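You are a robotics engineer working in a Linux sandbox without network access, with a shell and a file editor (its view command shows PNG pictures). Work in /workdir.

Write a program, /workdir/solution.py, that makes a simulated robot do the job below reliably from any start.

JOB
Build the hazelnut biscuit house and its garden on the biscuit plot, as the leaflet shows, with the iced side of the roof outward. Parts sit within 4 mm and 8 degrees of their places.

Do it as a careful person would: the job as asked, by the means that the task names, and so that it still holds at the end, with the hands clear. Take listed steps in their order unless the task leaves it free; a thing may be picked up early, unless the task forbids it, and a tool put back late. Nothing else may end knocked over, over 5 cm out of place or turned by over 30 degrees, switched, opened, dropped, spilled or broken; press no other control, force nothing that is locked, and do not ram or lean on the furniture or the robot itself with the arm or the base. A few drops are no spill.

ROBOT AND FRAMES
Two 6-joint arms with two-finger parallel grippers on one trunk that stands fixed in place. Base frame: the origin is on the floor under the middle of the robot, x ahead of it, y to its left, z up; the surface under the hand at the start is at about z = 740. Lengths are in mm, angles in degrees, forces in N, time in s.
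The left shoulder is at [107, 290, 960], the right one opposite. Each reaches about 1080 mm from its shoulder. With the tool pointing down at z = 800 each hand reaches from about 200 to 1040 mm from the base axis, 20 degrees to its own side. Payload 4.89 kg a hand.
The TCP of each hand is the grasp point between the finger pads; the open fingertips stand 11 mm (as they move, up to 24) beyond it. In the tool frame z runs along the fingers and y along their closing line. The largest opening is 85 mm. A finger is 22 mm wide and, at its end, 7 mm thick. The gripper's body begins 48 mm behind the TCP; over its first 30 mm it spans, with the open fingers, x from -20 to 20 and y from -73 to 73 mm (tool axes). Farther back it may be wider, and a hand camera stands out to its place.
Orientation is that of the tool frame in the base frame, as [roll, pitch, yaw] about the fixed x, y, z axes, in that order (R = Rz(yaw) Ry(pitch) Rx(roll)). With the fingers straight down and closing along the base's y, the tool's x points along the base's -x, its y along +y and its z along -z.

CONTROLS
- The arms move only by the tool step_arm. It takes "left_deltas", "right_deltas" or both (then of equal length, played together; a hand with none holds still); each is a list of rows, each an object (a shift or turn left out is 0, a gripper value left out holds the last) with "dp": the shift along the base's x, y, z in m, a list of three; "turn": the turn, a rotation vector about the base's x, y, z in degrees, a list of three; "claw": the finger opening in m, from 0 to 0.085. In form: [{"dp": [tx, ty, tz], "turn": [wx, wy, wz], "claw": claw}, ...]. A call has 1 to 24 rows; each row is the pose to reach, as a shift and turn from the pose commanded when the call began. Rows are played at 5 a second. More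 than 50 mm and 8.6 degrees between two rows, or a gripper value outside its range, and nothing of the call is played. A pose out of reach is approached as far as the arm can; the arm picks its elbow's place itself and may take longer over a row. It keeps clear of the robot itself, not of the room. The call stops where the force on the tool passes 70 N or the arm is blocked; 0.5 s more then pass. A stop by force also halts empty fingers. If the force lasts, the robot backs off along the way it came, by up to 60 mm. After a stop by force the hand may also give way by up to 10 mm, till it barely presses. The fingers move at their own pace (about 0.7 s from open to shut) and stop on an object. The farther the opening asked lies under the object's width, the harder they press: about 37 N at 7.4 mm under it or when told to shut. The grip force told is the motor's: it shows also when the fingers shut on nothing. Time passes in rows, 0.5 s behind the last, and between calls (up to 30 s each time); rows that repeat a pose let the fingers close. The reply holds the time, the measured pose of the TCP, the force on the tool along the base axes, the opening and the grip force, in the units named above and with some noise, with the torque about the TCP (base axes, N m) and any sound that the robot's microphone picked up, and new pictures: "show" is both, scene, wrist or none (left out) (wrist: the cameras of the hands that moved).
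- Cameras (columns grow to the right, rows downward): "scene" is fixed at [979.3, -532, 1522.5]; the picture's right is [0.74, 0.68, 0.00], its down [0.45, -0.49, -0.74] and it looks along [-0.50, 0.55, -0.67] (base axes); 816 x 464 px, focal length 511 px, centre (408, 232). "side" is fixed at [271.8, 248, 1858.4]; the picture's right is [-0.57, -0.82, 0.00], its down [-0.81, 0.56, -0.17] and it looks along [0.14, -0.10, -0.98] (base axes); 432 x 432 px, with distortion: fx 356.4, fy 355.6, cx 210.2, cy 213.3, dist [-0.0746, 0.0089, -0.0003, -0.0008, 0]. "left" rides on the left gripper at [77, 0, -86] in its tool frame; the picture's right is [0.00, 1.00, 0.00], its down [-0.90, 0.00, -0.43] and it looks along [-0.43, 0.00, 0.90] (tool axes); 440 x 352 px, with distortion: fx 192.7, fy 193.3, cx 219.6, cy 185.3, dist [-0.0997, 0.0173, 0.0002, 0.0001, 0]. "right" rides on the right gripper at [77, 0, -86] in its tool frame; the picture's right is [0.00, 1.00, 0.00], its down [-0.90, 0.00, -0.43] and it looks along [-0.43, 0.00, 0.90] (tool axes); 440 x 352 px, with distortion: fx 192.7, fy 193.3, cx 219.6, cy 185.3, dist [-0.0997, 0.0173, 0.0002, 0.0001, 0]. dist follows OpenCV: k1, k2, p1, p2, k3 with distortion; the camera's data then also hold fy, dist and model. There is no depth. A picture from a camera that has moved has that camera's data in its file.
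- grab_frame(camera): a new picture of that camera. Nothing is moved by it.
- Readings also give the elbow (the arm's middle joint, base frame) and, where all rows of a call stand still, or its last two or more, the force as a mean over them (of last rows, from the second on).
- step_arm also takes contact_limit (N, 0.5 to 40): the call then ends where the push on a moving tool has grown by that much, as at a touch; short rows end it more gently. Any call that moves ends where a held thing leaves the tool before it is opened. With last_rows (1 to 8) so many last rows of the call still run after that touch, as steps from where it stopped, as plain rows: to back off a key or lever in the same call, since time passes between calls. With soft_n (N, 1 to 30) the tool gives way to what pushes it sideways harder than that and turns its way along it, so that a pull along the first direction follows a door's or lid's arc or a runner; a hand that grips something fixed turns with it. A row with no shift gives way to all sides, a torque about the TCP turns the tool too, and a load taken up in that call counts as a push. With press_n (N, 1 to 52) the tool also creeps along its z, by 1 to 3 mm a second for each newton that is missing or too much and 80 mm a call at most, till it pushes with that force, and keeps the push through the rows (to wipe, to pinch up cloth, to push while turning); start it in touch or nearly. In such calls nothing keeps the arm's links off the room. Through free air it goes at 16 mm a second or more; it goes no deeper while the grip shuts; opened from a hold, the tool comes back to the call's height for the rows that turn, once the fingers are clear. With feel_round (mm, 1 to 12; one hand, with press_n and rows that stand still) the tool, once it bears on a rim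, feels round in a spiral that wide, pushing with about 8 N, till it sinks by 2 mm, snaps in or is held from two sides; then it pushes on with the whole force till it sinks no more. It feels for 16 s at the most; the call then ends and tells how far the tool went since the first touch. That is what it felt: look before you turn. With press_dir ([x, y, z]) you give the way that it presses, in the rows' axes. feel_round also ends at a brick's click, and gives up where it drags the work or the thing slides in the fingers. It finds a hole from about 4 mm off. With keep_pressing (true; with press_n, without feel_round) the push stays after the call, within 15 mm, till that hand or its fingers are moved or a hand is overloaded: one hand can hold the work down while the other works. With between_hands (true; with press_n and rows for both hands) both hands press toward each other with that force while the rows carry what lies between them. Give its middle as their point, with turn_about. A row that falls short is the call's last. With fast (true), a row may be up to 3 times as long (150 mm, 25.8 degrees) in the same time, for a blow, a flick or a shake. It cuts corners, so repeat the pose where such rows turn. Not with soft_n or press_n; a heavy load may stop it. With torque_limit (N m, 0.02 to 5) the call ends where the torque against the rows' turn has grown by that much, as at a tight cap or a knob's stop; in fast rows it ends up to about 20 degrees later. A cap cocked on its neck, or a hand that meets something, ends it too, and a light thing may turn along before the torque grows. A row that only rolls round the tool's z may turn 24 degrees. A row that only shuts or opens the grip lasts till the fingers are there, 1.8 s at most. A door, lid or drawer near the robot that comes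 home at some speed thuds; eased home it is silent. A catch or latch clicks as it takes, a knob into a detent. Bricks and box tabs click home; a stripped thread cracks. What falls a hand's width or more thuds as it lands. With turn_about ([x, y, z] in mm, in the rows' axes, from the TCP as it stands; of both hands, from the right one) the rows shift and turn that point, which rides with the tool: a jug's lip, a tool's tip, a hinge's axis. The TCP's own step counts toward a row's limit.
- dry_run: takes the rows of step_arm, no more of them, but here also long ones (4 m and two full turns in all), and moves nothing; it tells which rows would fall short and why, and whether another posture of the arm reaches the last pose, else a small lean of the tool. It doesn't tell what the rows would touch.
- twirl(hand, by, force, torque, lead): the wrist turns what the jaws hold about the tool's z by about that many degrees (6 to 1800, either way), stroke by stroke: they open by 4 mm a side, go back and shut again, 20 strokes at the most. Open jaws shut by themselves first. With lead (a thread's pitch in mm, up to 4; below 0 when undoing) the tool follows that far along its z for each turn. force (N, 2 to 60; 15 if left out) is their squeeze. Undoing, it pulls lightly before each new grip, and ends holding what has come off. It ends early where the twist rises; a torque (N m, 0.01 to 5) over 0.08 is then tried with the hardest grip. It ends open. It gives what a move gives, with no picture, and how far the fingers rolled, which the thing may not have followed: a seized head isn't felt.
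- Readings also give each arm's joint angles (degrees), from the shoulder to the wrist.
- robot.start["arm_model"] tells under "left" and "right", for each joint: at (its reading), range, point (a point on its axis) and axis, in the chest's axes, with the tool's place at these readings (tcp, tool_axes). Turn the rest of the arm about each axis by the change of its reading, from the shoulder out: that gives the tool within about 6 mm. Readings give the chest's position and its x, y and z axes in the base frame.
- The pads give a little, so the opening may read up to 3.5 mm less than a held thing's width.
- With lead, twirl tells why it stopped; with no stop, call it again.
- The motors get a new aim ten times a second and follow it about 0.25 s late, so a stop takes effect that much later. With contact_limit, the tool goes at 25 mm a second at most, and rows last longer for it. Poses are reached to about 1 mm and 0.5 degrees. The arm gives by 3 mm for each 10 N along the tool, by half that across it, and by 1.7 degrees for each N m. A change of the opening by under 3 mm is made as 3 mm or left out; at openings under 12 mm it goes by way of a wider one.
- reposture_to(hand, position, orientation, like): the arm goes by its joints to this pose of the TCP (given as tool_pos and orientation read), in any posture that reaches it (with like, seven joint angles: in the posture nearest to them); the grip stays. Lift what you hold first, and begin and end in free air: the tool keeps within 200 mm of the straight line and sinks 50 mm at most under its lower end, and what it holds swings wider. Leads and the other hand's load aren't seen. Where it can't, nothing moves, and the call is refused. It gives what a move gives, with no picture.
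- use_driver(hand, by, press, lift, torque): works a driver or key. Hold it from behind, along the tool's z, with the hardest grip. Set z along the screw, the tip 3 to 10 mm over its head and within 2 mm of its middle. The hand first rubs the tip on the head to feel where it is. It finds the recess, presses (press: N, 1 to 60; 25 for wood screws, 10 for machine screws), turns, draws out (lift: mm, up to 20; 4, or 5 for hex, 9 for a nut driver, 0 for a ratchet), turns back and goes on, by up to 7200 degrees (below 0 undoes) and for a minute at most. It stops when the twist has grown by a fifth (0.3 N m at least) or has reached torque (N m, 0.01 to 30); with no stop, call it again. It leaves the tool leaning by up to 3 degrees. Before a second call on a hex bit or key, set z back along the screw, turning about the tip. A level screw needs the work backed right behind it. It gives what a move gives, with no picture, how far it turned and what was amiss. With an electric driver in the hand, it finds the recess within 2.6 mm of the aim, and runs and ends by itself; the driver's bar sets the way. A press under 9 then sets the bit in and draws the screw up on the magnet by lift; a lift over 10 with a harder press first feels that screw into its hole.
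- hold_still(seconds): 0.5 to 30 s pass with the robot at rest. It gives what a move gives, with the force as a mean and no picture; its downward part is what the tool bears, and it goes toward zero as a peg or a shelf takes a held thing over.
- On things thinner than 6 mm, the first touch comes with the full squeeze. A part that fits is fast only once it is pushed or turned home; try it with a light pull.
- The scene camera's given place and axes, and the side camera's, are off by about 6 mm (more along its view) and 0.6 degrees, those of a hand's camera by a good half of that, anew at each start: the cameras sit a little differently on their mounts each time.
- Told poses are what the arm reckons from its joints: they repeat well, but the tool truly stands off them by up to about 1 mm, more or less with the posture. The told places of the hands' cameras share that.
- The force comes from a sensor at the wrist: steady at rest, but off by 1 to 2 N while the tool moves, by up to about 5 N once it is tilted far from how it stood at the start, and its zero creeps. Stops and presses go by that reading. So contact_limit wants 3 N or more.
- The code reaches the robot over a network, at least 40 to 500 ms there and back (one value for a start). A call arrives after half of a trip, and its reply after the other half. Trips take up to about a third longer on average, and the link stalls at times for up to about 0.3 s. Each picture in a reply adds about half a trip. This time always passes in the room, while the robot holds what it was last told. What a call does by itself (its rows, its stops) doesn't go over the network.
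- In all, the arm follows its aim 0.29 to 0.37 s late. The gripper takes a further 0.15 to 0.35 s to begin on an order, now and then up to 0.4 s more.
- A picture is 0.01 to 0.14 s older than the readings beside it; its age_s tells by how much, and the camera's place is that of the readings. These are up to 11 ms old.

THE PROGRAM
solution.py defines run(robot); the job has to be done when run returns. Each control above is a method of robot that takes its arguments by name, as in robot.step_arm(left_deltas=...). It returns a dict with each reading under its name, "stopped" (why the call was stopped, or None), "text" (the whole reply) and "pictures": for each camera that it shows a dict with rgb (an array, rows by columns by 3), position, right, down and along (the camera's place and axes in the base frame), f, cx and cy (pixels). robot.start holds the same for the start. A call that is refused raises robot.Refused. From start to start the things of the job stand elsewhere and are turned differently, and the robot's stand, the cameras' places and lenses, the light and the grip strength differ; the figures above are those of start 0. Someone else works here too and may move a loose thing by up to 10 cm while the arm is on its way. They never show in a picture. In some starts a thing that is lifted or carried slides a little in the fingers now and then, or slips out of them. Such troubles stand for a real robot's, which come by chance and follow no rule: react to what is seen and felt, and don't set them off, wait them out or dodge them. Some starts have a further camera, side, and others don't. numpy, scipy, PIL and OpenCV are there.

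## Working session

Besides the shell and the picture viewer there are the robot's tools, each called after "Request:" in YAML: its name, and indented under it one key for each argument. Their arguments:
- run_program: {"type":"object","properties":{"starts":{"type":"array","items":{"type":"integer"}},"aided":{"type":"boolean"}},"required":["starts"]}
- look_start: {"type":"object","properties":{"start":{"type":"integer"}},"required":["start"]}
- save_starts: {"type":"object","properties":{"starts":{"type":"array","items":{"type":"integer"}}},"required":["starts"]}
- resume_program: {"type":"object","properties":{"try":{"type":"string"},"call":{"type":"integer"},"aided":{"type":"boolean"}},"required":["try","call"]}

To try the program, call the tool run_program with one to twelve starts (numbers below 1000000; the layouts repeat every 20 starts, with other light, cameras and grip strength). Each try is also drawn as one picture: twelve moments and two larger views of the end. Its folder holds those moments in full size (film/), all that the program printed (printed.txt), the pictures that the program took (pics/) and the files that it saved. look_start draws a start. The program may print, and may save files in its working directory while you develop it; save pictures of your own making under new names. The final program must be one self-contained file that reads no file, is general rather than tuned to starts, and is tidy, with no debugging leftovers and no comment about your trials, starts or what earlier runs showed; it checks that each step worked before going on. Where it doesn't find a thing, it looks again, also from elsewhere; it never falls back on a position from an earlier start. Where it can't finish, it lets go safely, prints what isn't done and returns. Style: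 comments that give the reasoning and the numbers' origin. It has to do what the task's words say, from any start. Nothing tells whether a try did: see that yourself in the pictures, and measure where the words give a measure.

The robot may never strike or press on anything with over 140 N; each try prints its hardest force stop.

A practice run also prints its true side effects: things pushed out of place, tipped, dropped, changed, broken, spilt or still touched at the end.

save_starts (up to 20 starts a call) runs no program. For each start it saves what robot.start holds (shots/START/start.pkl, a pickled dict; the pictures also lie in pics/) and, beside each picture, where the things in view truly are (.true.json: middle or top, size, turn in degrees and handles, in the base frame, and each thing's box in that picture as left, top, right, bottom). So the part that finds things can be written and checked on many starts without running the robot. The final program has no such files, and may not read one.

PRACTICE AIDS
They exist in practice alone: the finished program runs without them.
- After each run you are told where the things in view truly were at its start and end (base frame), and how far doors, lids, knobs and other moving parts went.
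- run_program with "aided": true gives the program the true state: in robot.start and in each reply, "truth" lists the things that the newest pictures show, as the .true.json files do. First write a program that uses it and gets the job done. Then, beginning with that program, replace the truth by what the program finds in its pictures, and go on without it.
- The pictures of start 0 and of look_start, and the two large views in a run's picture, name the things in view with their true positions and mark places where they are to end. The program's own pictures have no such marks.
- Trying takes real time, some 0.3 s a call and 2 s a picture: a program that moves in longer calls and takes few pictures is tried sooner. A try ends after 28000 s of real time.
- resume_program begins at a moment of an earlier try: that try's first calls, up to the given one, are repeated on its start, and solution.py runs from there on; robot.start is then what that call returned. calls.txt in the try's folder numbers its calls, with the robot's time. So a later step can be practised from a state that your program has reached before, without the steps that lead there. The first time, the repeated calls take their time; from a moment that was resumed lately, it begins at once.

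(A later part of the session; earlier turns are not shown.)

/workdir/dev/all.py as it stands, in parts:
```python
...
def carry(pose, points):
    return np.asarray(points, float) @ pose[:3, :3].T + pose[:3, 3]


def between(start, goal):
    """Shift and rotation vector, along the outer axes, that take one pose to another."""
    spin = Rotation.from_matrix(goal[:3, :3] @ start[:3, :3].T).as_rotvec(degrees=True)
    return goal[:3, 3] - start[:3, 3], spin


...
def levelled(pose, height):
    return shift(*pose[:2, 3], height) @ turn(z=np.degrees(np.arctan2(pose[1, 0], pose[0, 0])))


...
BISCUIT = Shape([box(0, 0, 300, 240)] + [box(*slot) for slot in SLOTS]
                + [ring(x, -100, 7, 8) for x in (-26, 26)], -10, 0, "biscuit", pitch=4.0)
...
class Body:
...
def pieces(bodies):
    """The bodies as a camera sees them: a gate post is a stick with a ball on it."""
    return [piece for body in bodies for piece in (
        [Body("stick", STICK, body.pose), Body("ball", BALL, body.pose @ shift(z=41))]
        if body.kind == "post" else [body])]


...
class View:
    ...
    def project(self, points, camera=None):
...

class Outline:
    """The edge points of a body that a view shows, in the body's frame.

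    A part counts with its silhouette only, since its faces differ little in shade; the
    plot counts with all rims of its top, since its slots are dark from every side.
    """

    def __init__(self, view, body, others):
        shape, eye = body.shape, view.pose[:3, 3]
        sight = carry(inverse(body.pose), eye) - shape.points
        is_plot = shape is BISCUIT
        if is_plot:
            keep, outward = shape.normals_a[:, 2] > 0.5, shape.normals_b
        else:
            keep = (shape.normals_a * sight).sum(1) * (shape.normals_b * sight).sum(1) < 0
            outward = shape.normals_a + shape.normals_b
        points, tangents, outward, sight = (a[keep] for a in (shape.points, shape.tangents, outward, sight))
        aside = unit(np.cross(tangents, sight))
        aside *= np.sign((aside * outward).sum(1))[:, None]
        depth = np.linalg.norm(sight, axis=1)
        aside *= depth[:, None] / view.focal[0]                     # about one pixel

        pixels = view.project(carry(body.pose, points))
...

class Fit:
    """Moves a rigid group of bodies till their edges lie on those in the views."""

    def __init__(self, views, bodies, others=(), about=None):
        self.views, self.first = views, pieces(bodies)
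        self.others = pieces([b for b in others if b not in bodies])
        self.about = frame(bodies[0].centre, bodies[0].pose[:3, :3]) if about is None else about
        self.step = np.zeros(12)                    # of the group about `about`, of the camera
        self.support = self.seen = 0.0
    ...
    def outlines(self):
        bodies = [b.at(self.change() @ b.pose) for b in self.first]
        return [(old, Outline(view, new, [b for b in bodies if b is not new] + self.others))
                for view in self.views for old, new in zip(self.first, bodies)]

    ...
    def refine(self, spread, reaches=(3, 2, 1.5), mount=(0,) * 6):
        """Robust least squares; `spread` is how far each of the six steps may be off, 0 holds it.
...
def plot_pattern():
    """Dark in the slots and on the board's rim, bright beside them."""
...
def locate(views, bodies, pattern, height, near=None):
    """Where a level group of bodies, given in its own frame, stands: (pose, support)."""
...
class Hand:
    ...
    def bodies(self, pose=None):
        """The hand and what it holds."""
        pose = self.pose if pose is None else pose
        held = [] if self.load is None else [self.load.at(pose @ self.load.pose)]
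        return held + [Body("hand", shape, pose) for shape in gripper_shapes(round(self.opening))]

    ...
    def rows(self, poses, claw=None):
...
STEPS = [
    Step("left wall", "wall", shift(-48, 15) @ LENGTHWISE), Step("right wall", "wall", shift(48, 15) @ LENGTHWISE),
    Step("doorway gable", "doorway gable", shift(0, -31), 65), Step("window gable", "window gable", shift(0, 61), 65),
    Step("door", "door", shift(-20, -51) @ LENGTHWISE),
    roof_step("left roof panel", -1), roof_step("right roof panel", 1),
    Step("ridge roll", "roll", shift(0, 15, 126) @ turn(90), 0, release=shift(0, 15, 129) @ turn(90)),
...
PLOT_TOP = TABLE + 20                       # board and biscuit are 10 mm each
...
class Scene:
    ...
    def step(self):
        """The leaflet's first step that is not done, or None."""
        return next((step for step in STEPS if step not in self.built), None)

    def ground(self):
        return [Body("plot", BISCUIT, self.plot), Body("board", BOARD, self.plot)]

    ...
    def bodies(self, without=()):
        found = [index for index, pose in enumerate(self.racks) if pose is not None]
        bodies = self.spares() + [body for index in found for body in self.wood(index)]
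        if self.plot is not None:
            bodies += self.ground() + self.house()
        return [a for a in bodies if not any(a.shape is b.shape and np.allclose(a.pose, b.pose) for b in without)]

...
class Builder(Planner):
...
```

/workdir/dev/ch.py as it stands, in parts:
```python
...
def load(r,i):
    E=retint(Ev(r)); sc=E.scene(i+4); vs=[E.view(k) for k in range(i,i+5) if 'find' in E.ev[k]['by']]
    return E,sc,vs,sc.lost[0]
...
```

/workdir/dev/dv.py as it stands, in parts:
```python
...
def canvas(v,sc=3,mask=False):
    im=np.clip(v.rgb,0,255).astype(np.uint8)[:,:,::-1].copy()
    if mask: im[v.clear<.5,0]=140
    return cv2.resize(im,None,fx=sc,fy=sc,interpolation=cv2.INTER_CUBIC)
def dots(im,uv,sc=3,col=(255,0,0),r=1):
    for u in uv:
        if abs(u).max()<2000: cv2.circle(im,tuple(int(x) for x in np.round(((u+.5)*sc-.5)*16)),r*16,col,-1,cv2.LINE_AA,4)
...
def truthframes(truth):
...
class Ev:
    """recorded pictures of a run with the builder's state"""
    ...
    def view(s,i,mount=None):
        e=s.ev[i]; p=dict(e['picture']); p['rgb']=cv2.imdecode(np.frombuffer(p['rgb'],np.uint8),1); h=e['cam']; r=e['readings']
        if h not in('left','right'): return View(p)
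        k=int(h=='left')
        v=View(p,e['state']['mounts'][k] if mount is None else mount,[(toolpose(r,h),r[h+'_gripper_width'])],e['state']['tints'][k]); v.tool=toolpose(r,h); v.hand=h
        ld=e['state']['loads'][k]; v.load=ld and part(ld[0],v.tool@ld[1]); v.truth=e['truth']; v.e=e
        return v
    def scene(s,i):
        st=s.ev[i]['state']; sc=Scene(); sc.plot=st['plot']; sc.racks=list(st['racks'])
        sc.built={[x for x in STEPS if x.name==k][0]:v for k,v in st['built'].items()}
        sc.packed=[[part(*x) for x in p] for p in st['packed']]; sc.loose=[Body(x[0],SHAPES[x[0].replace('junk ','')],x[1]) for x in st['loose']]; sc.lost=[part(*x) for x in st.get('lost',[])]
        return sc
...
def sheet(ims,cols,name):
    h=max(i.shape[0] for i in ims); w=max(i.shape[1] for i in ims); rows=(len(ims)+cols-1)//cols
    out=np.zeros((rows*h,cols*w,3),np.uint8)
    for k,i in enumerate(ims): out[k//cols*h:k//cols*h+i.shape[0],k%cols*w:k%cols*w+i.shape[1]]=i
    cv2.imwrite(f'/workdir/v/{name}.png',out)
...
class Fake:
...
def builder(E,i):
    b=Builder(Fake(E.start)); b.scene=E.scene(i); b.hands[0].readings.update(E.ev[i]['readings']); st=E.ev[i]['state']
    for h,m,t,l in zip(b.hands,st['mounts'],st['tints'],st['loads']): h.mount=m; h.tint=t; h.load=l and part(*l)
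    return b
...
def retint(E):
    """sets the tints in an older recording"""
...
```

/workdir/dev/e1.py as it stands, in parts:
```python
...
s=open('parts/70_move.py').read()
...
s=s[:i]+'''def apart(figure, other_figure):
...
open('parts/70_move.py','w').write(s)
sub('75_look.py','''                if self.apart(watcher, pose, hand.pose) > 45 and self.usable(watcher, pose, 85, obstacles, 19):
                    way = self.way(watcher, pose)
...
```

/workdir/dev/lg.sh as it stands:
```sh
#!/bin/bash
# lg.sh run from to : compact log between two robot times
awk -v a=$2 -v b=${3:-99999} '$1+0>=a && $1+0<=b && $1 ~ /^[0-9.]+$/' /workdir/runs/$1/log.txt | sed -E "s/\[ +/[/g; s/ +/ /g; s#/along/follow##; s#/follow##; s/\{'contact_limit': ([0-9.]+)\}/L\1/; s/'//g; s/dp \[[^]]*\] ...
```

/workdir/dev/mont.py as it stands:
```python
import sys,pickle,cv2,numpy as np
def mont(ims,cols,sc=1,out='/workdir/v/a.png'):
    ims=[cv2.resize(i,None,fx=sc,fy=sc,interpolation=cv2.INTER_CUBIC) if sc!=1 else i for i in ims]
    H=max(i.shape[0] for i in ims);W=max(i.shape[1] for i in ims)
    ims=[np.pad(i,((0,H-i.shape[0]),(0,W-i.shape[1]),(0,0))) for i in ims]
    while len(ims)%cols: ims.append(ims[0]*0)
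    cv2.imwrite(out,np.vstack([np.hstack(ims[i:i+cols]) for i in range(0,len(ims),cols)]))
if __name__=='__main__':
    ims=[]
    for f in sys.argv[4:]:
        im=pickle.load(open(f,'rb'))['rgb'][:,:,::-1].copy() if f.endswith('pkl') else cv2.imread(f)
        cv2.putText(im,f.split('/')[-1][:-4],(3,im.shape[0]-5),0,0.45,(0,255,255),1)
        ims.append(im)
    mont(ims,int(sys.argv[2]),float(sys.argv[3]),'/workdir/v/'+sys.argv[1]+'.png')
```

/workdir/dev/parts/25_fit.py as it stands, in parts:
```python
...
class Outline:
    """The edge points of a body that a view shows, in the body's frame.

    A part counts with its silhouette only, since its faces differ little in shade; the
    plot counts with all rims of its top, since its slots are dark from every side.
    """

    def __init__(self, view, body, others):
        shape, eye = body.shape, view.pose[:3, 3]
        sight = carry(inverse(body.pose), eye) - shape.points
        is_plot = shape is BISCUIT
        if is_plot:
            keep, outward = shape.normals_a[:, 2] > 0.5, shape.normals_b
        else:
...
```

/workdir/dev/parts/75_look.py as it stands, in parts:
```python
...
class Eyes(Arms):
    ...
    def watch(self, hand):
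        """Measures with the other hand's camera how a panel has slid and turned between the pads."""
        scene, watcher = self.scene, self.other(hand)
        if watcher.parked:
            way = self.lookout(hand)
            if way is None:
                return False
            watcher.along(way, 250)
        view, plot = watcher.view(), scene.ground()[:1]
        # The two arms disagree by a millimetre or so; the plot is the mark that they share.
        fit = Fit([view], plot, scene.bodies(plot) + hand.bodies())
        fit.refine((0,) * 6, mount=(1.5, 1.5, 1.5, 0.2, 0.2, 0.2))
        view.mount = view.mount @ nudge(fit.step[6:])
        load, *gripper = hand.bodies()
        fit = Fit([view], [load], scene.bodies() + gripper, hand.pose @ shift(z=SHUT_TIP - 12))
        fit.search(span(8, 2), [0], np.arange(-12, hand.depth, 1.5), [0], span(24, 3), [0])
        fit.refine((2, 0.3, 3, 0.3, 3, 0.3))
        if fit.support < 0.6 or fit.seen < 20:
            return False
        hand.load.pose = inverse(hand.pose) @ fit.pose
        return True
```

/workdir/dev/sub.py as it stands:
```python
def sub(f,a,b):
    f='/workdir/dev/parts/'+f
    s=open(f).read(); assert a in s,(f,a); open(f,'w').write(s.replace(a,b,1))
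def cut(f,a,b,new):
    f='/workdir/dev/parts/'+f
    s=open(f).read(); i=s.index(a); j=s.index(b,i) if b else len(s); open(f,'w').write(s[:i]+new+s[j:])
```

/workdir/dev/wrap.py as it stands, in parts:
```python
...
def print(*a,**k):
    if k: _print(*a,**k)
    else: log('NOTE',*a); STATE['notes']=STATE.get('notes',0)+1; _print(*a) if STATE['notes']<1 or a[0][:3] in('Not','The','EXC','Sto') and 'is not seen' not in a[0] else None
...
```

```bash
cd /workdir/dev; F=1 W=200 ./lg.sh 035_start39 570 625 | cut -c1-200 | head -50; for r in 19 39 59; do echo; grep "'build', 'sight_plot'\|'check', 'sight" ../runs/035_start$r/log.txt | sed -E "s/fit \[.*\] plot 1//; s/ +/ /g" | cut -c1-90; done | head -22
```

```text
 570.5 #352 l close_on/feel 11 L4 -> [625.5 234.8 796.6] [-180. -0.1 -90. ] F [-0.5 0.9 0.2] w 20.7 0.1 
 573.5 #353 l grip/fingers 2 -> [625.5 234.8 796.6] [-179.9 -0.1 -90. ] F [-0.6 1.2 0.3] w 6.7 5.1 
 575.2 #354 l straight 5 -> [624.8 234.9 840.1] [-180. -0.1 -90. ] F [-0.4 0.5 -0.7] w 6.7 4.9 
 577.1 #355 l bring 24 -> [627.1 -151. 843.9] [-180. 0.1 -89.1] F [-0.8 0.8 -0.6] w 6.7 4.5 
 583.1 #356 l bring 3 -> [662.5 -135.7 845.1] [-179.9 0.1 -89. ] F [-0.7 0.8 -0.1] w 6.7 4.4 
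 584.6 #357 picture 72 left run/work/build/view
 584.6 fit [work, build, sight_plot] plot 1 step [2.33 0.69 0.47 0.01 -0.01 0.13] sup 0.77 seen 137
 584.6 #358 l insert/feel 19 L3 -> [664.3 -137.7 808.1] [179.8 -0.3 -89.5] F [-0.5 1.3 0.3] w 6.7 4.7 TOUCH 16
 588.8 #360 r watch 22 -> [573.6 -220.1 837.5] [123.5 -16.8 99. ] F [-1.2 0.4 1.7] w 85.1 0.0 
 595.0 #361 picture 73 right build/insert/watch/view
 595.0 fit [build, insert, watch] plot 1 step [0. 0. 0. 0. 0. 0.] [0.06 0.02 -0.16 0.01 0. -0. ] sup 0.14 seen 80
 595.0 fit [build, insert, watch] foot 1 step [-2.6 0. -1. -0. 0.08 0.01] sup 0.68 seen 36
 595.0 #362 l straight 3 -> [664.4 -137.5 820. ] [179.8 -0.3 -89.5] F [-0.6 0.8 -0.6] w 6.7 4.8 
 597.0 #363 l insert/feel 13 L3 -> [663.7 -140.6 807.9] [-179.9 0.1 -89. ] F [-0.4 0.7 0.5] w 6.7 4.7 TOUCH 9
 599.6 #364 picture 74 right build/insert/watch/view
 599.6 fit [build, insert, watch] plot 1 step [0. 0. 0. 0. 0. 0.] [0.02 0.01 -0.09 0. -0. -0. ] sup 0.14 seen 80
 599.6 fit [build, insert, watch] foot 1 step [-0.34 0. -0.46 -0. 0.6 0.01] sup 0.72 seen 38
 599.6 #365 l straight 3 -> [663.9 -140.7 820.5] [-179.9 0.1 -89. ] F [-0.3 0.6 -0.9] w 6.7 4.7 
 601.5 #366 l insert/feel 13 L3 -> [663.9 -140.6 807.3] [-179.9 0.1 -89. ] F [-0.4 0.6 -0.1] w 6.7 4.6 TOUCH 9
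 604.1 #367 picture 75 right build/insert/watch/view
 604.1 fit [build, insert, watch] plot 1 step [0. 0. 0. 0. 0. 0.] [-0.01 0.01 -0.06 0. -0. -0. ] sup 0.14 seen 80
 604.1 fit [build, insert, watch] foot 1 step [-0.23 0. -0.46 -0. 0.66 0.01] sup 0.73 seen 36
 604.1 #368 l straight 3 -> [663.4 -141. 819.7] [-179.9 0.1 -89. ] F [-0.4 0.9 -0.7] w 6.7 4.5 
 606.0 #369 l insert/feel 13 L3 -> [664.7 -140.6 806.3] [179.9 1.5 -89. ] F [-0.7 0.7 0.2] w 6.7 5.1 TOUCH 10
 608.7 #370 picture 76 right build/insert/watch/view
 608.7 fit [build, insert, watch] plot 1 step [0. 0. 0. 0. 0. 0.] [0.03 0.01 -0.08 0. 0. -0. ] sup 0.14 seen 80
 608.7 fit [build, insert, watch] foot 1 step [-0.23 -0. -1.34 0. 2.24 0.01] sup 0.69 seen 38
 608.7 #371 l straight 3 -> [664.8 -140.8 819.2] [-180. 1.5 -89. ] F [-0.4 0.9 -0.5] w 6.7 4.4 
 610.7 #372 l insert/feel 13 L3 -> [663.5 -141.1 805.7] [-179.9 3.3 -89. ] F [-0.3 0.5 0. ] w 6.7 4.5 TOUCH 9
 613.1 #373 picture 77 right build/insert/watch/view
 613.1 fit [build, insert, watch] plot 1 step [0. 0. 0. 0. 0. 0.] [-0.04 0.01 -0.03 0. -0. -0. ] sup 0.14 seen 80
 613.1 fit [build, insert, watch] foot 1 step [-0.45 0. -0.51 -0. 0.54 0.01] sup 0.75 seen 39
 613.1 #374 l straight 3 -> [663.8 -141.1 818.5] [-179.9 3.3 -89. ] F [-1. 0.9 -0.7] w 6.7 4.6 
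 615.1 #375 l insert/feel 13 L3 -> [663.3 -143.2 804.6] [-180. 4. -89.] F [-0.6 1.4 -0.1] w 6.7 4.2 TOUCH 9
 617.6 #376 picture 78 right build/insert/watch/view
 617.6 fit [build, insert, watch] plot 1 step [0. 0. 0. 0. 0. 0.] [-0.01 -0.05 -0.09 0. -0. -0. ] sup 0.14 seen 80
 617.6 fit [build, insert, watch] foot 1 step [-0.55 0. -1.02 -0. 1.09 0.01] sup 0.77 seen 38
 617.6 #377 l straight 3 -> [663.6 -143.1 817.3] [-180. 4. -89.] F [-0.4 1. -0.9] w 6.7 4.4 
 619.6 #378 l insert/feel 13 L3 -> [662.9 -143.2 803.6] [179.8 5.2 -89.4] F [-0.3 1. 0.9] w 6.7 5.0 TOUCH 10
 622.4 #379 picture 79 right build/insert/watch/view
 622.4 fit [build, insert, watch] plot 1 step [0. 0. 0. 0. 0. 0.] [0.08 0.01 -0.16 0.01 0. -0. ] sup 0.14 seen 80
 622.4 fit [build, insert, watch] foot 1 step [-0.35 0. -0.89 -0.01 1.38 0. ] sup 0.82 seen 36
 622.4 #380 l straight 3 -> [662.9 -143.2 815.9] [179.9 5.2 -89.4] F [-0.5 1.2 -0.8] w 6.7 4.4 
 624.3 #381 l insert/feel 13 L3 -> [665.5 -143.6 802.9] [-179.9 6.5 -88.8] F [-0.6 0.8 -0.3] w 6.7 4.8 TOUCH 9

 114.5 step [ 0.05 -0.45 0.13 0.02 0. -0.02] sup 1.00 seen 312
 177.7 step [-0.08 0.63 0.35 0.03 -0.06 -0.01] sup 1.00 seen 271
 221.6 step [-0.03 -0.56 0.4 0.01 -0.01 0.01] sup 0.99 seen 232
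 260.6 step [-0.41 0.45 0.14 0.01 -0.01 0. ] sup 1.00 seen 198
 306.5 step [ 1.61 0.59 0.13 -0.05 -0.03 0.12] sup 1.00 seen 161
 362.9 step [-1.48 -1.52 0.04 -0.02 -0. -0.11] sup 1.00 seen 103
 414.0 step [ 0.39 1.2 -0.08 0. -0.01 0.07] sup 0.99 seen 123
 450.1 step [ 1.01 -0.08 0.26 -0.01 0.01 0.06] sup 1.00 seen 262
 491.5 step [-1.46 0.04 -0.15 0.05 -0.02 -0.15] sup 0.99 seen 142
 544.9 step [ 1.64 -0.37 0.11 0.01 0.01 0.12] sup 0.99 seen 103
 592.7 step [ 2.49 1.05 0.35 -0.01 -0.01 -0.03] sup 0.77 seen 142
 781.2 step [-0.15 1.23 0.28 0. -0.02 0.08] sup 0.96 seen 108
 818.8 step [ 0.22 -0.79 -0.03 0.01 0.01 0.01] sup 1.00 seen 145
 870.6 step [ 0.19 0.77 -0.02 -0.01 0.02 -0.06] sup 1.00 seen 147
 932.1 step [-0.18 -1.25 0.16 -0.01 0. 0.04] sup 1.00 seen 119
 1008.8 step [ 0.27 1.84 0.04 -0. 0. -0.06] sup 1.00 seen 49
 1100.9 step [-0.81 -0.97 0.38 -0.02 -0. 0.12] sup 1.00 seen 82
 1195.6 step [ 0.07 0.93 0.06 -0. 0. -0.13] sup 1.00 seen 59
 1254.3 step [-0.88 -0.32 0.02 -0. 0. 0.1 ] sup 0.85 seen 26
 1304.8 step [-0.12 -0.1 0.01 -0. 0. 0.07] sup 0.93 seen 22
 1343.7 step [-1.32 -0.71 0.26 -0.05 -0.09 0.02] sup 0.99 seen 483
```

```bash
cd /workdir/dev; cat > b1.py <<'E'
from dv import *
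E=Ev('035_start39'); ims=[]
for i,j in ((72,72),(72,73),(73,73)):
    v=E.view(i); sc=E.scene(j); im=canvas(v,3); plot=sc.ground()[:1]
    oth=sc.bodies(plot)+([v.load] if v.load else [])
    o=Outline(v,plot[0],pieces(oth)); px=v.project(carry(plot[0].pose,o.points)); dots(im,px,3)
    ims.append(im[:760,200:1120] if i==72 else im[150:910,200:1120])
sheet([cv2.resize(i,None,fx=.8,fy=.8,interpolation=cv2.INTER_AREA) for i in ims[:2]],2,'a')
E
python b1.py
```

```text
(no output)
```

View /workdir/v/a.png

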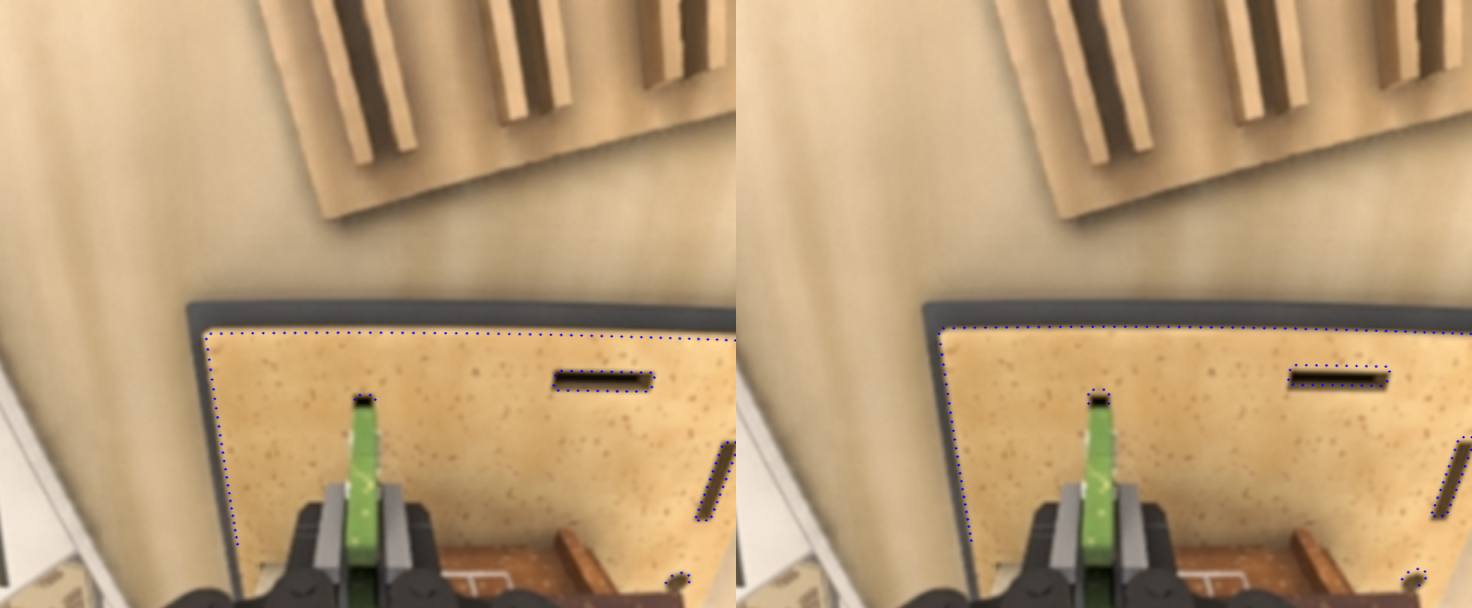

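```bash
cd /workdir/dev; grep -n "BISCUIT =\|BOARD =\|^PLOT_TOP\|^TABLE" -A3 parts/10_geo.py | head -30; cat > b2.py <<'E'
import sys
from dv import *
import dv
src=open('all.py').read()
a=src.index('class Outline:'); b_=src.index('class Fit:')
new=src[a:b_].replace('''            keep, outward = shape.normals_a[:, 2] > 0.5, shape.normals_b
''','''            keep, outward = shape.normals_a[:, 2] > 0.5, shape.normals_b
            keep = keep & ((abs(shape.points[:, :2]) < (148, 118)).all(1) | ((outward * sight).sum(1) < 0))
''')
Old=dv.Outline; exec(new,dv.__dict__); New=dv.Outline
for r in sys.argv[1:]:
    E=retint(Ev(r)); res={}
    for name,cls in (('old',Old),('new',New)):
        dv.Outline=cls; rows=[]
        for i,e in enumerate(E.ev):
            if e['by'][-2:]!=['build','view']: continue
            v=E.view(i); sc=E.scene(i); plot=sc.ground()[:1]
            ref=E.scene(20).plot
            fit=Fit([v],plot,sc.bodies(plot)+[v.load],sc.plot).refine((3, 3, 1, 0.15, 0.15, 1), (5, 3, 2, 1.5))
            st=[s for s in STEPS if s.name==e['step']][0]
            p=st.place[:3,3]
            d=carry(levelled(fit.pose,PLOT_TOP),p)-carry(ref,p)
            rows.append((v.hand=='left',*d[:2],fit.support,fit.seen))
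        res[name]=np.array(rows,float)
    o,n=res['old'],res['new']
    def spread(x): return np.sqrt(np.mean(np.concatenate([((x[x[:,0]==h,1:3]-x[x[:,0]==h,1:3].mean(0))**2).sum(1) for h in (0,1) if (x[:,0]==h).any()])))
    print(r,'spread %.2f -> %.2f'%(spread(o),spread(n)),'minsup %.2f -> %.2f'%(o[:,3].min(),n[:,3].min()),'seen<40: %d -> %d'%((o[:,4]<40).sum(),(n[:,4]<40).sum()),'diff',np.linalg.norm(o[:,1:3]-n[:,1:3],axis=1).round(1))
E
nproc; for r in 035_start39 035_start59 035_start146 028_start124 028_start122 024_start103 028_start117 029_start138; do python b2.py $r & done; wait
```

```text
229:BISCUIT = Shape([box(0, 0, 300, 240)] + [box(*slot) for slot in SLOTS]
230-                + [ring(x, -100, 7, 8) for x in (-26, 26)], -10, 0, "biscuit", pitch=4.0)
231:BOARD = Shape([box(0, 0, 320, 260)], -20, -10, pitch=8.0)
232-
233-
234-class Body:
2
035_start146 spread 0.99 -> 0.99 minsup 0.96 -> 0.96 seen<40: 0 -> 0 diff [0. 0. 0. 0. 0. 0. 0. 0. 0. 0. 0. 0. 0. 0. 0. 0. 0. 0. 0.]
028_start117 spread 0.39 -> 0.38 minsup 0.92 -> 0.86 seen<40: 0 -> 2 diff [0.  0.  0.  0.  0.  0.  0.  0.  0.  0.  0.  0.  0.  0.  0.  0.  0.  0.3 0.2]
028_start124 spread 1.06 -> 1.06 minsup 0.94 -> 0.94 seen<40: 0 -> 0 diff [0. 0. 0. 0. 0. 0. 0. 0. 0. 0. 0. 0. 0. 0. 0. 0. 0. 0. 0.]
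028_start122 spread 0.46 -> 0.46 minsup 0.81 -> 0.81 seen<40: 1 -> 2 diff [0.  0.  0.  0.  0.  0.  0.  0.  0.  0.  0.  0.  1.4 0.  0.  0.  0.  0.  0. ]
035_start59 spread 1.07 -> 0.84 minsup 0.79 -> 0.96 seen<40: 2 -> 3 diff [0.  0.  0.  0.  0.  0.  0.  0.  0.  0.  1.8 0.  0.  0.  0.  1.2 0.  0.  0. ]
029_start138 spread 0.38 -> 0.52 minsup 0.90 -> 0.90 seen<40: 1 -> 2 diff [0.  0.  0.  0.  0.  0.  0.  0.  0.  0.  0.  0.  2.3 0.  0.  0.  0.  0.  0. ]
024_start103 spread 0.57 -> 0.57 minsup 0.78 -> 0.78 seen<40: 0 -> 0 diff [0. 0. 0. 0. 0. 0. 0. 0. 0. 0. 0. 0. 0. 0. 0. 0. 0. 0. 0.]
035_start39 spread 0.79 -> 0.58 minsup 0.77 -> 0.85 seen<40: 0 -> 1 diff [0.  0.  0.  0.  0.  0.  0.  0.  0.  0.  2.2 0.  0.  0.  0.  0.  0.6 0.  0.  0. ]
```

```bash
cd /workdir/dev; cat > b3.py <<'E'
import sys
from dv import *
import dv
src=open('all.py').read()
a=src.index('class Outline:'); b_=src.index('class Fit:')
new=src[a:b_].replace('''            keep, outward = shape.normals_a[:, 2] > 0.5, shape.normals_b
''','''            keep, outward = shape.normals_a[:, 2] > 0.5, shape.normals_b
            keep = keep & ((abs(shape.points[:, :2]) < (148, 118)).all(1) | ((outward * sight).sum(1) < 0))
''')
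Old=dv.Outline; exec(new,dv.__dict__); New=dv.Outline
E=retint(Ev('029_start138')); i=[i for i,e in enumerate(E.ev) if e['by'][-2:]==['build','view']][12]; ims=[]
for cls in (Old,New):
    dv.Outline=cls; v=E.view(i); sc=E.scene(i); plot=sc.ground()[:1]
    fit=Fit([v],plot,sc.bodies(plot)+[v.load],sc.plot).refine((3, 3, 1, 0.15, 0.15, 1), (5, 3, 2, 1.5)); print(E.ev[i]['step'],fit.step[:6],fit.support,fit.seen)
    im=canvas(v,2); o=fit.outlines()[0][1]; dots(im,v.project(carry(fit.pose,o.points)),2); ims.append(im[:520])
sheet(ims,2,'a')
for d in sorted(glob.glob('/workdir/runs/0[23][4-9]_*')):
    r=d.split('/')[-1]
    if r[:3] not in('024','028','029','035'): continue
    E=retint(Ev(r)); last=None
    for i,e in enumerate(E.ev):
        if 'watch' not in e['by'] or e['step']==last: continue
        last=e['step']; out=''
        b=builder(E,i); hand=[h for h in b.hands if h.load][0]
        for cls,re in ((Old,(3,2,1.5)),(New,(3,2,1.5)),(New,(5,3,2,1.5))):
            dv.Outline=cls; v=E.view(i); plot=b.scene.ground()[:1]
            fit=Fit([v],plot,b.scene.bodies(plot)+hand.bodies()).refine((0,)*6,re,mount=(1.5,1.5,1.5,.2,.2,.2))
            out+=' | %s %.2f %3.0f'%(fit.step[6:9].round(1),fit.support,fit.seen)
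        print(r[:3],r[9:],e['step'][:14],out)
E
python b3.py
```

```text
right fir crown [ 0.37  2.19 -0.01  0.    0.    0.04] 0.9897663127056492 82.37122732974848
right fir crown [ 0.28 -0.    0.    0.   -0.   -0.03] 1.0 23.88014151584806
024 106 left wall  | [-0.2  0.5 -0.7] 1.00 118 | [-0.1  0.4 -0.4] 0.99  74 | [-0.1  0.4 -0.4] 0.99  74
024 106 window gable  | [ 0.  -0.9  0.6] 1.00 134 | [ 0.1 -0.8  0.4] 1.00  75 | [ 0.1 -0.8  0.4] 1.00  75
024 106 left roof pane  | [ 0.1 -0.2 -0.8] 1.00  75 | [ 0.1 -0.2 -0.7] 1.00  74 | [ 0.1 -0.2 -0.7] 1.00  74
024 106 left fir crown  | [ 0.1 -0.3  0.4] 1.00 113 | [-0.1 -0.3  0.2] 1.00  61 | [-0.1 -0.3  0.2] 1.00  61
024 106 left side fenc  | [ 0.3 -0.5  0.4] 0.90  79 | [-0.2 -0.3  0.1] 0.77  32 | [-0.2 -0.3  0.1] 0.77  32
024 106 right side fen  | [-0.  -0.5  0.2] 1.00  65 | [-0.  -0.5  0.2] 1.00  65 | [-0.  -0.5  0.3] 1.00  65
024 106 left front fen  | [0.1 0.3 0.3] 0.61  98 | [-0.2  0.3 -0. ] 0.62  42 | [-0.2  0.3 -0. ] 0.62  42
024 110 right wall  | [ 0.4 -0.5  1. ] 0.99 108 | [ 0.4 -0.5  1. ] 0.99 108 | [ 0.4 -0.5  1. ] 0.99 108
024 110 right fir foot  | [ 0.  -0.4  0.1] 0.99  73 | [ 0.  -0.4  0.1] 0.99  73 | [ 0.  -0.4  0.1] 0.99  73
028 116 left wall  | [ 0.5 -0.  -1.6] 0.98 150 | [ 0.4 -0.2 -1.3] 0.97 102 | [ 0.4 -0.2 -1.3] 0.97 102
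028 116 right side fen  | [-1.   0.5 -0.2] 0.43  95 | [-0.5  0.4  0.2] 0.77  43 | [-0.5  0.4  0.2] 0.77  43
028 116 left front fen  | [-0.   0.8  0.9] 1.00  94 | [-0.4  0.9  0.7] 1.00  42 | [-0.4  0.9  0.7] 1.00  42
028 117 left wall  | [-0.6 -0.6  1.8] 1.00 164 | [-0.6 -0.5  1.7] 1.00 123 | [-0.6 -0.5  1.7] 1.00 123
028 117 right wall  | [-0.6  0.2  1.6] 0.99 107 | [-0.6  0.2  1.6] 0.99 107 | [-0.6  0.2  1.6] 0.99 107
028 118 left wall  | [ 0.8 -0.3 -0.9] 1.00  97 | [ 0.8 -0.3 -0.9] 1.00  97 | [ 0.8 -0.3 -0.9] 1.00  97
028 118 left roof pane  | [ 0.5 -0.4 -0.3] 1.00  99 | [ 0.5 -0.4 -0.4] 0.99  67 | [ 0.5 -0.4 -0.4] 0.99  67
028 119 right side fen  | [0.3 0.6 0.5] 0.48  86 | [0.2 0.6 0.4] 0.81  33 | [0.2 0.6 0.4] 0.81  33
028 119 right front fe  | [-0.6  0.6 -0. ] 0.98  66 | [-0.6  0.6 -0.1] 0.89  11 | [-0.6  0.6 -0.1] 0.89  11
028 120 left side fenc  | [ 0.5  0.2 -0.4] 1.00  84 | [ 0.5  0.2 -0.4] 1.00  84 | [ 0.5  0.2 -0.4] 1.00  84
028 122 left front fen  | [-0.1 -0.4 -0. ] 0.93  48 | [-0.1 -0.4 -0. ] 0.99  45 | [-0.1 -0.4 -0. ] 0.99  45
028 124 left roof pane  | [-0.9  1.5 -0.1] 0.99 158 | [-1.   1.6 -0.3] 0.97 114 | [-1.   1.6 -0.3] 0.97 114
028 124 left fir foot  | [-0.6 -1.3 -0.2] 0.40  55 | [-0.7 -1.3 -0.2] 1.00  21 | [-0.7 -1.3 -0.2] 1.00  21
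028 125 left wall  | [-0.5  2.1 -0.1] 1.00 183 | [-0.5  2.1 -0.1] 1.00 143 | [-0.5  2.1 -0.1] 1.00 143
028 125 right wall  | [0.4 1.6 0.1] 0.99 118 | [0.4 1.6 0.1] 0.99 118 | [0.4 1.6 0. ] 0.99 118
028 125 right side fen  | [-0.3  0.8 -0.2] 0.44 109 | [-0.2  0.2 -0.1] 0.63  57 | [-0.2  0.2 -0.1] 0.63  57
029 118 left wall  | [ 1.  -0.  -0.8] 1.00 100 | [ 1.  -0.  -0.8] 1.00 100 | [ 1.  -0.  -0.8] 1.00 100
029 118 left roof pane  | [ 0.9 -0.2 -0.2] 1.00  99 | [ 0.8 -0.1 -0.4] 0.99  67 | [ 0.8 -0.1 -0.4] 0.99  67
029 118 left fir foot  | [-0.4 -0.2  0.1] 0.76  77 | [ 0.2 -0.2 -0.1] 0.42  30 | [ 0.2 -0.2 -0.1] 0.42  30
029 118 right side fen  | [-0.6  0.9 -0.4] 1.00  87 | [-0.5  1.  -0.5] 1.00  41 | [-0.5  1.  -0.5] 1.00  41
029 118 right front fe  | [-0.5 -0.9  0.9] 1.00  48 | [ 0.2 -0.6 -0. ] 1.00  45 | [ 0.2 -0.6 -0. ] 1.00  45
029 138 left side fenc  | [-0.4  0.2 -0.1] 0.53  83 | [-0.3  0.1  0. ] 0.92  36 | [-0.3  0.1  0. ] 0.93  36
029 138 right side fen  | [-0.6 -1.1  0.2] 1.00  85 | [-0.3 -0.8  0. ] 1.00  40 | [-0.3 -0.8  0. ] 1.00  40
035 106 left front fen  | [-0.1  0.7  0.1] 0.87  87 | [-0.4  0.7 -0. ] 1.00  28 | [-0.4  0.7 -0. ] 1.00  28
035 126 left wall  | [-1.  -0.4  0.1] 0.99 152 | [-0.9 -0.4 -0.3] 0.98  94 | [-0.9 -0.4 -0.3] 0.98  94
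035 146 right roof pan  | [ 0.5 -1.4 -0.3] 1.00 163 | [ 0.4 -1.3 -0.4] 1.00 115 | [ 0.4 -1.3 -0.4] 1.00 115
035 146 left fir foot  | [ 0.4 -0.2  1.5] 0.99  79 | [ 0.5 -0.4  1.2] 0.98  28 | [ 0.5 -0.4  1.2] 0.98  28
035 146 right fir foot  | [ 0.8 -0.3  1.6] 0.99  81 | [ 0.8 -0.3  1.6] 0.99  81 | [ 0.8 -0.3  1.6] 0.99  81
035 19 left wall  | [-0.1  0.  -0.6] 0.97 135 | [-0.   0.  -0.8] 0.97  93 | [-0.   0.  -0.8] 0.97  93
035 19 right fir foot  | [-0.2  0.1 -0.2] 0.13  85 | [-0.2  0.1 -0.2] 0.13  85 | [0.4 3.7 0.4] 0.95  85
035 19 left side fenc  | [ 0.2 -0.2 -0.3] 0.99  54 | [ 0.3 -0.1 -0.4] 1.00  24 | [ 0.3 -0.1 -0.4] 1.00  24
035 19 right side fen  | [-0.5  0.6  0.1] 0.46  90 | [-0.3  0.6  0.3] 0.65  38 | [-0.3  0.6  0.3] 0.65  38
035 39 left wall  | [ 0.8 -0.4  1. ] 0.71 166 | [ 0.4  2.9 -0.9] 0.99 126 | [ 0.5  2.9 -0.9] 0.99 126
035 39 right wall  | [ 0.9  1.8 -1.2] 1.00 109 | [ 0.9  1.8 -1.2] 1.00 109 | [ 0.9  1.8 -1.2] 1.00 109
035 39 right roof pan  | [1.  1.2 1. ] 1.00 140 | [0.8 1.4 0.7] 1.00  95 | [0.8 1.4 0.7] 1.00  95
035 39 right fir foot  | [ 0.1  0.  -0.2] 0.14  80 | [ 0.1  0.  -0.2] 0.14  80 | [0.7 4.2 0.6] 1.00  80
035 59 right wall  | [2.2 1.8 0.2] 0.97 102 | [2.2 1.8 0.2] 0.97 102 | [2.2 1.8 0.2] 0.97 102
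035 59 right fir foot  | [0.8 3.8 1.2] 0.81  69 | [0.8 3.8 1.2] 0.81  69 | [0.8 4.1 1.3] 0.95  69
035 59 right side fen  | [-0.3  1.   0.6] 0.43  81 | [-0.3  1.   0.6] 0.71  28 | [-0.3  1.   0.6] 0.71  28
```

View /workdir/v/a.png

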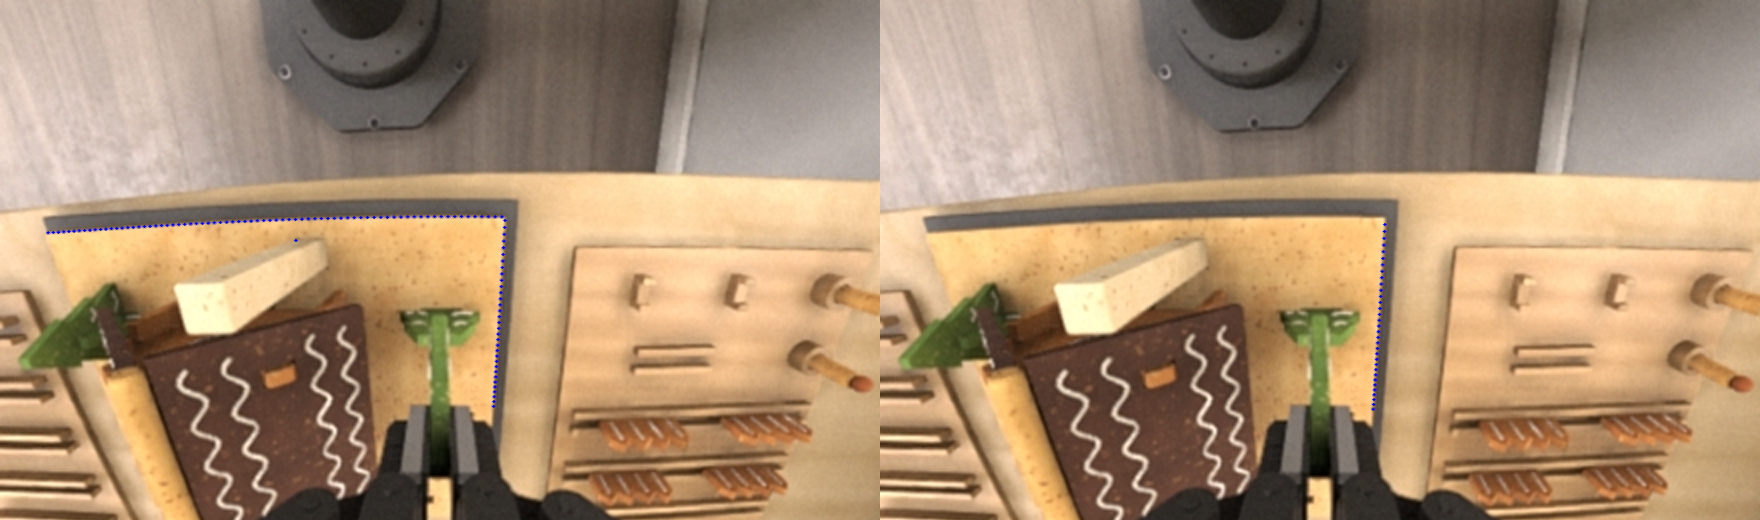

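```bash
cd /workdir/dev; python - <<'E'
from sub import *
sub('25_fit.py','''            keep, outward = shape.normals_a[:, 2] > 0.5, shape.normals_b
''','''            outward, slot = shape.normals_b, (abs(shape.points[:, :2]) < (148, 118)).all(1)
            keep = (shape.normals_a[:, 2] > 0.5) & (slot | ((outward * sight).sum(1) < 0))
''')
sub('25_fit.py','''    A part counts with its silhouette only, since its faces differ little in shade; the
    plot counts with all rims of its top, since its slots are dark from every side.
''','''    A part counts with its silhouette only, since its faces differ little in shade.  The plot
    counts with the rims of its slots, which are dark from every side, and with its far edges:
    a side that faces the camera may be lit as brightly as the top.
''')
sub('75_look.py','''        fit.refine((0,) * 6, mount=(1.5, 1.5, 1.5, 0.2, 0.2, 0.2))
''','''        fit.refine((0,) * 6, (5, 3, 2, 1.5), mount=(1.5, 1.5, 1.5, 0.2, 0.2, 0.2))
''')
E
grep -n "outward, slot" -B3 -A6 parts/25_fit.py; ls *.py | tr '\n' ' '
```

```text
15-        sight = carry(inverse(body.pose), eye) - shape.points
16-        is_plot = shape is BISCUIT
17-        if is_plot:
18:            outward, slot = shape.normals_b, (abs(shape.points[:, :2]) < (148, 118)).all(1)
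19-            keep = (shape.normals_a[:, 2] > 0.5) & (slot | ((outward * sight).sum(1) < 0))
20-        else:
21-            keep = (shape.normals_a * sight).sum(1) * (shape.normals_b * sight).sum(1) < 0
22-            outward = shape.normals_a + shape.normals_b
23-        points, tangents, outward, sight = (a[keep] for a in (shape.points, shape.tangents, outward, sight))
24-        aside = unit(np.cross(tangents, sight))
all.py b1.py b2.py b3.py ba.py bs.py cal.py ch.py ck.py cs.py dv.py e1.py e2.py e3.py e4.py e5.py e6.py e7.py ex_grip.py ex_resume.py extra.py fc.py fg.py fs.py fsum.py fv.py gal.py gal2.py gal3.py geo.py gr.py gr2.py ho.py lay.py leaf.py lib.py mont.py notes.py ortho.py pf.py pp.py rect.py rs.py show.py sm.py sub.py t.py t1.py t10.py t2.py t3.py t4.py t5.py t6.py t7.py t8.py t9.py t_ch.py why.py wrap.py 
```

```bash
cd /workdir/dev; ls ../shots | tr '\n' ' '; cat > b4.py <<'E'
import sys
from dv import *
for s in sys.argv[1:]:
    st=pickle.load(open(f'/workdir/shots/{s}/start.pkl','rb')); b=Builder(Fake(st))
    views=[h.view(st['pictures'][h.side]) for h in b.hands]
    P,sup=locate(views,[Body("plot",BISCUIT,np.eye(4))],plot_pattern(),PLOT_TOP)
    T=truthframes(json.load(open(glob.glob(f'/workdir/shots/{s}/pics/*scene.true.json')[0]))['things'])[0]
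    by,sp=between(T,P); print(s,'%.2f'%sup,by[:2].round(1),sp[2].round(1),end=' | ')
print()
E
L=($(ls ../shots)); n=${#L[@]}; python b4.py ${L[@]:0:n/2} & python b4.py ${L[@]:n/2}; wait
```

```text
0 1 10 11 12 13 14 15 16 17 18 19 2 3 4 5 6 7 8 9 18 0.62 [-3.3  7.8] 0.3 | 19 0.80 [7.2 0. ] -0.1 | 2 0.58 [-1.8  4. ] -0.6 | 3 0.66 [0.4 0.6] -0.2 | 4 0.99 [-1.9 -3.6] -0.1 | 5 0.83 [ 1.4 -0.9] 0.5 | 6 0.62 [-2.   0.7] 0.3 | 7 0.72 [-0.1  1.3] -0.1 | 8 0.92 [-1.   2.8] -0.1 | 9 0.66 [ 4.7 -0.1] -0.4 | 
0 0.84 [ 3.9 -1. ] 0.4 | 1 0.85 [-1.  -0.8] 0.5 | 10 0.80 [-3.8 -5. ] 0.1 | 11 0.98 [ 0.8 -1.9] -0.1 | 12 0.85 [-3.3  1.3] -0.1 | 13 0.83 [-0.7  1.5] 0.3 | 14 0.80 [-5.4 -1.1] 0.2 | 15 0.77 [ 5.2 -3.6] -0.2 | 16 0.98 [-0.2 -2.3] 0.2 | 17 0.85 [-6.1  1.6] 0.5 | 
```

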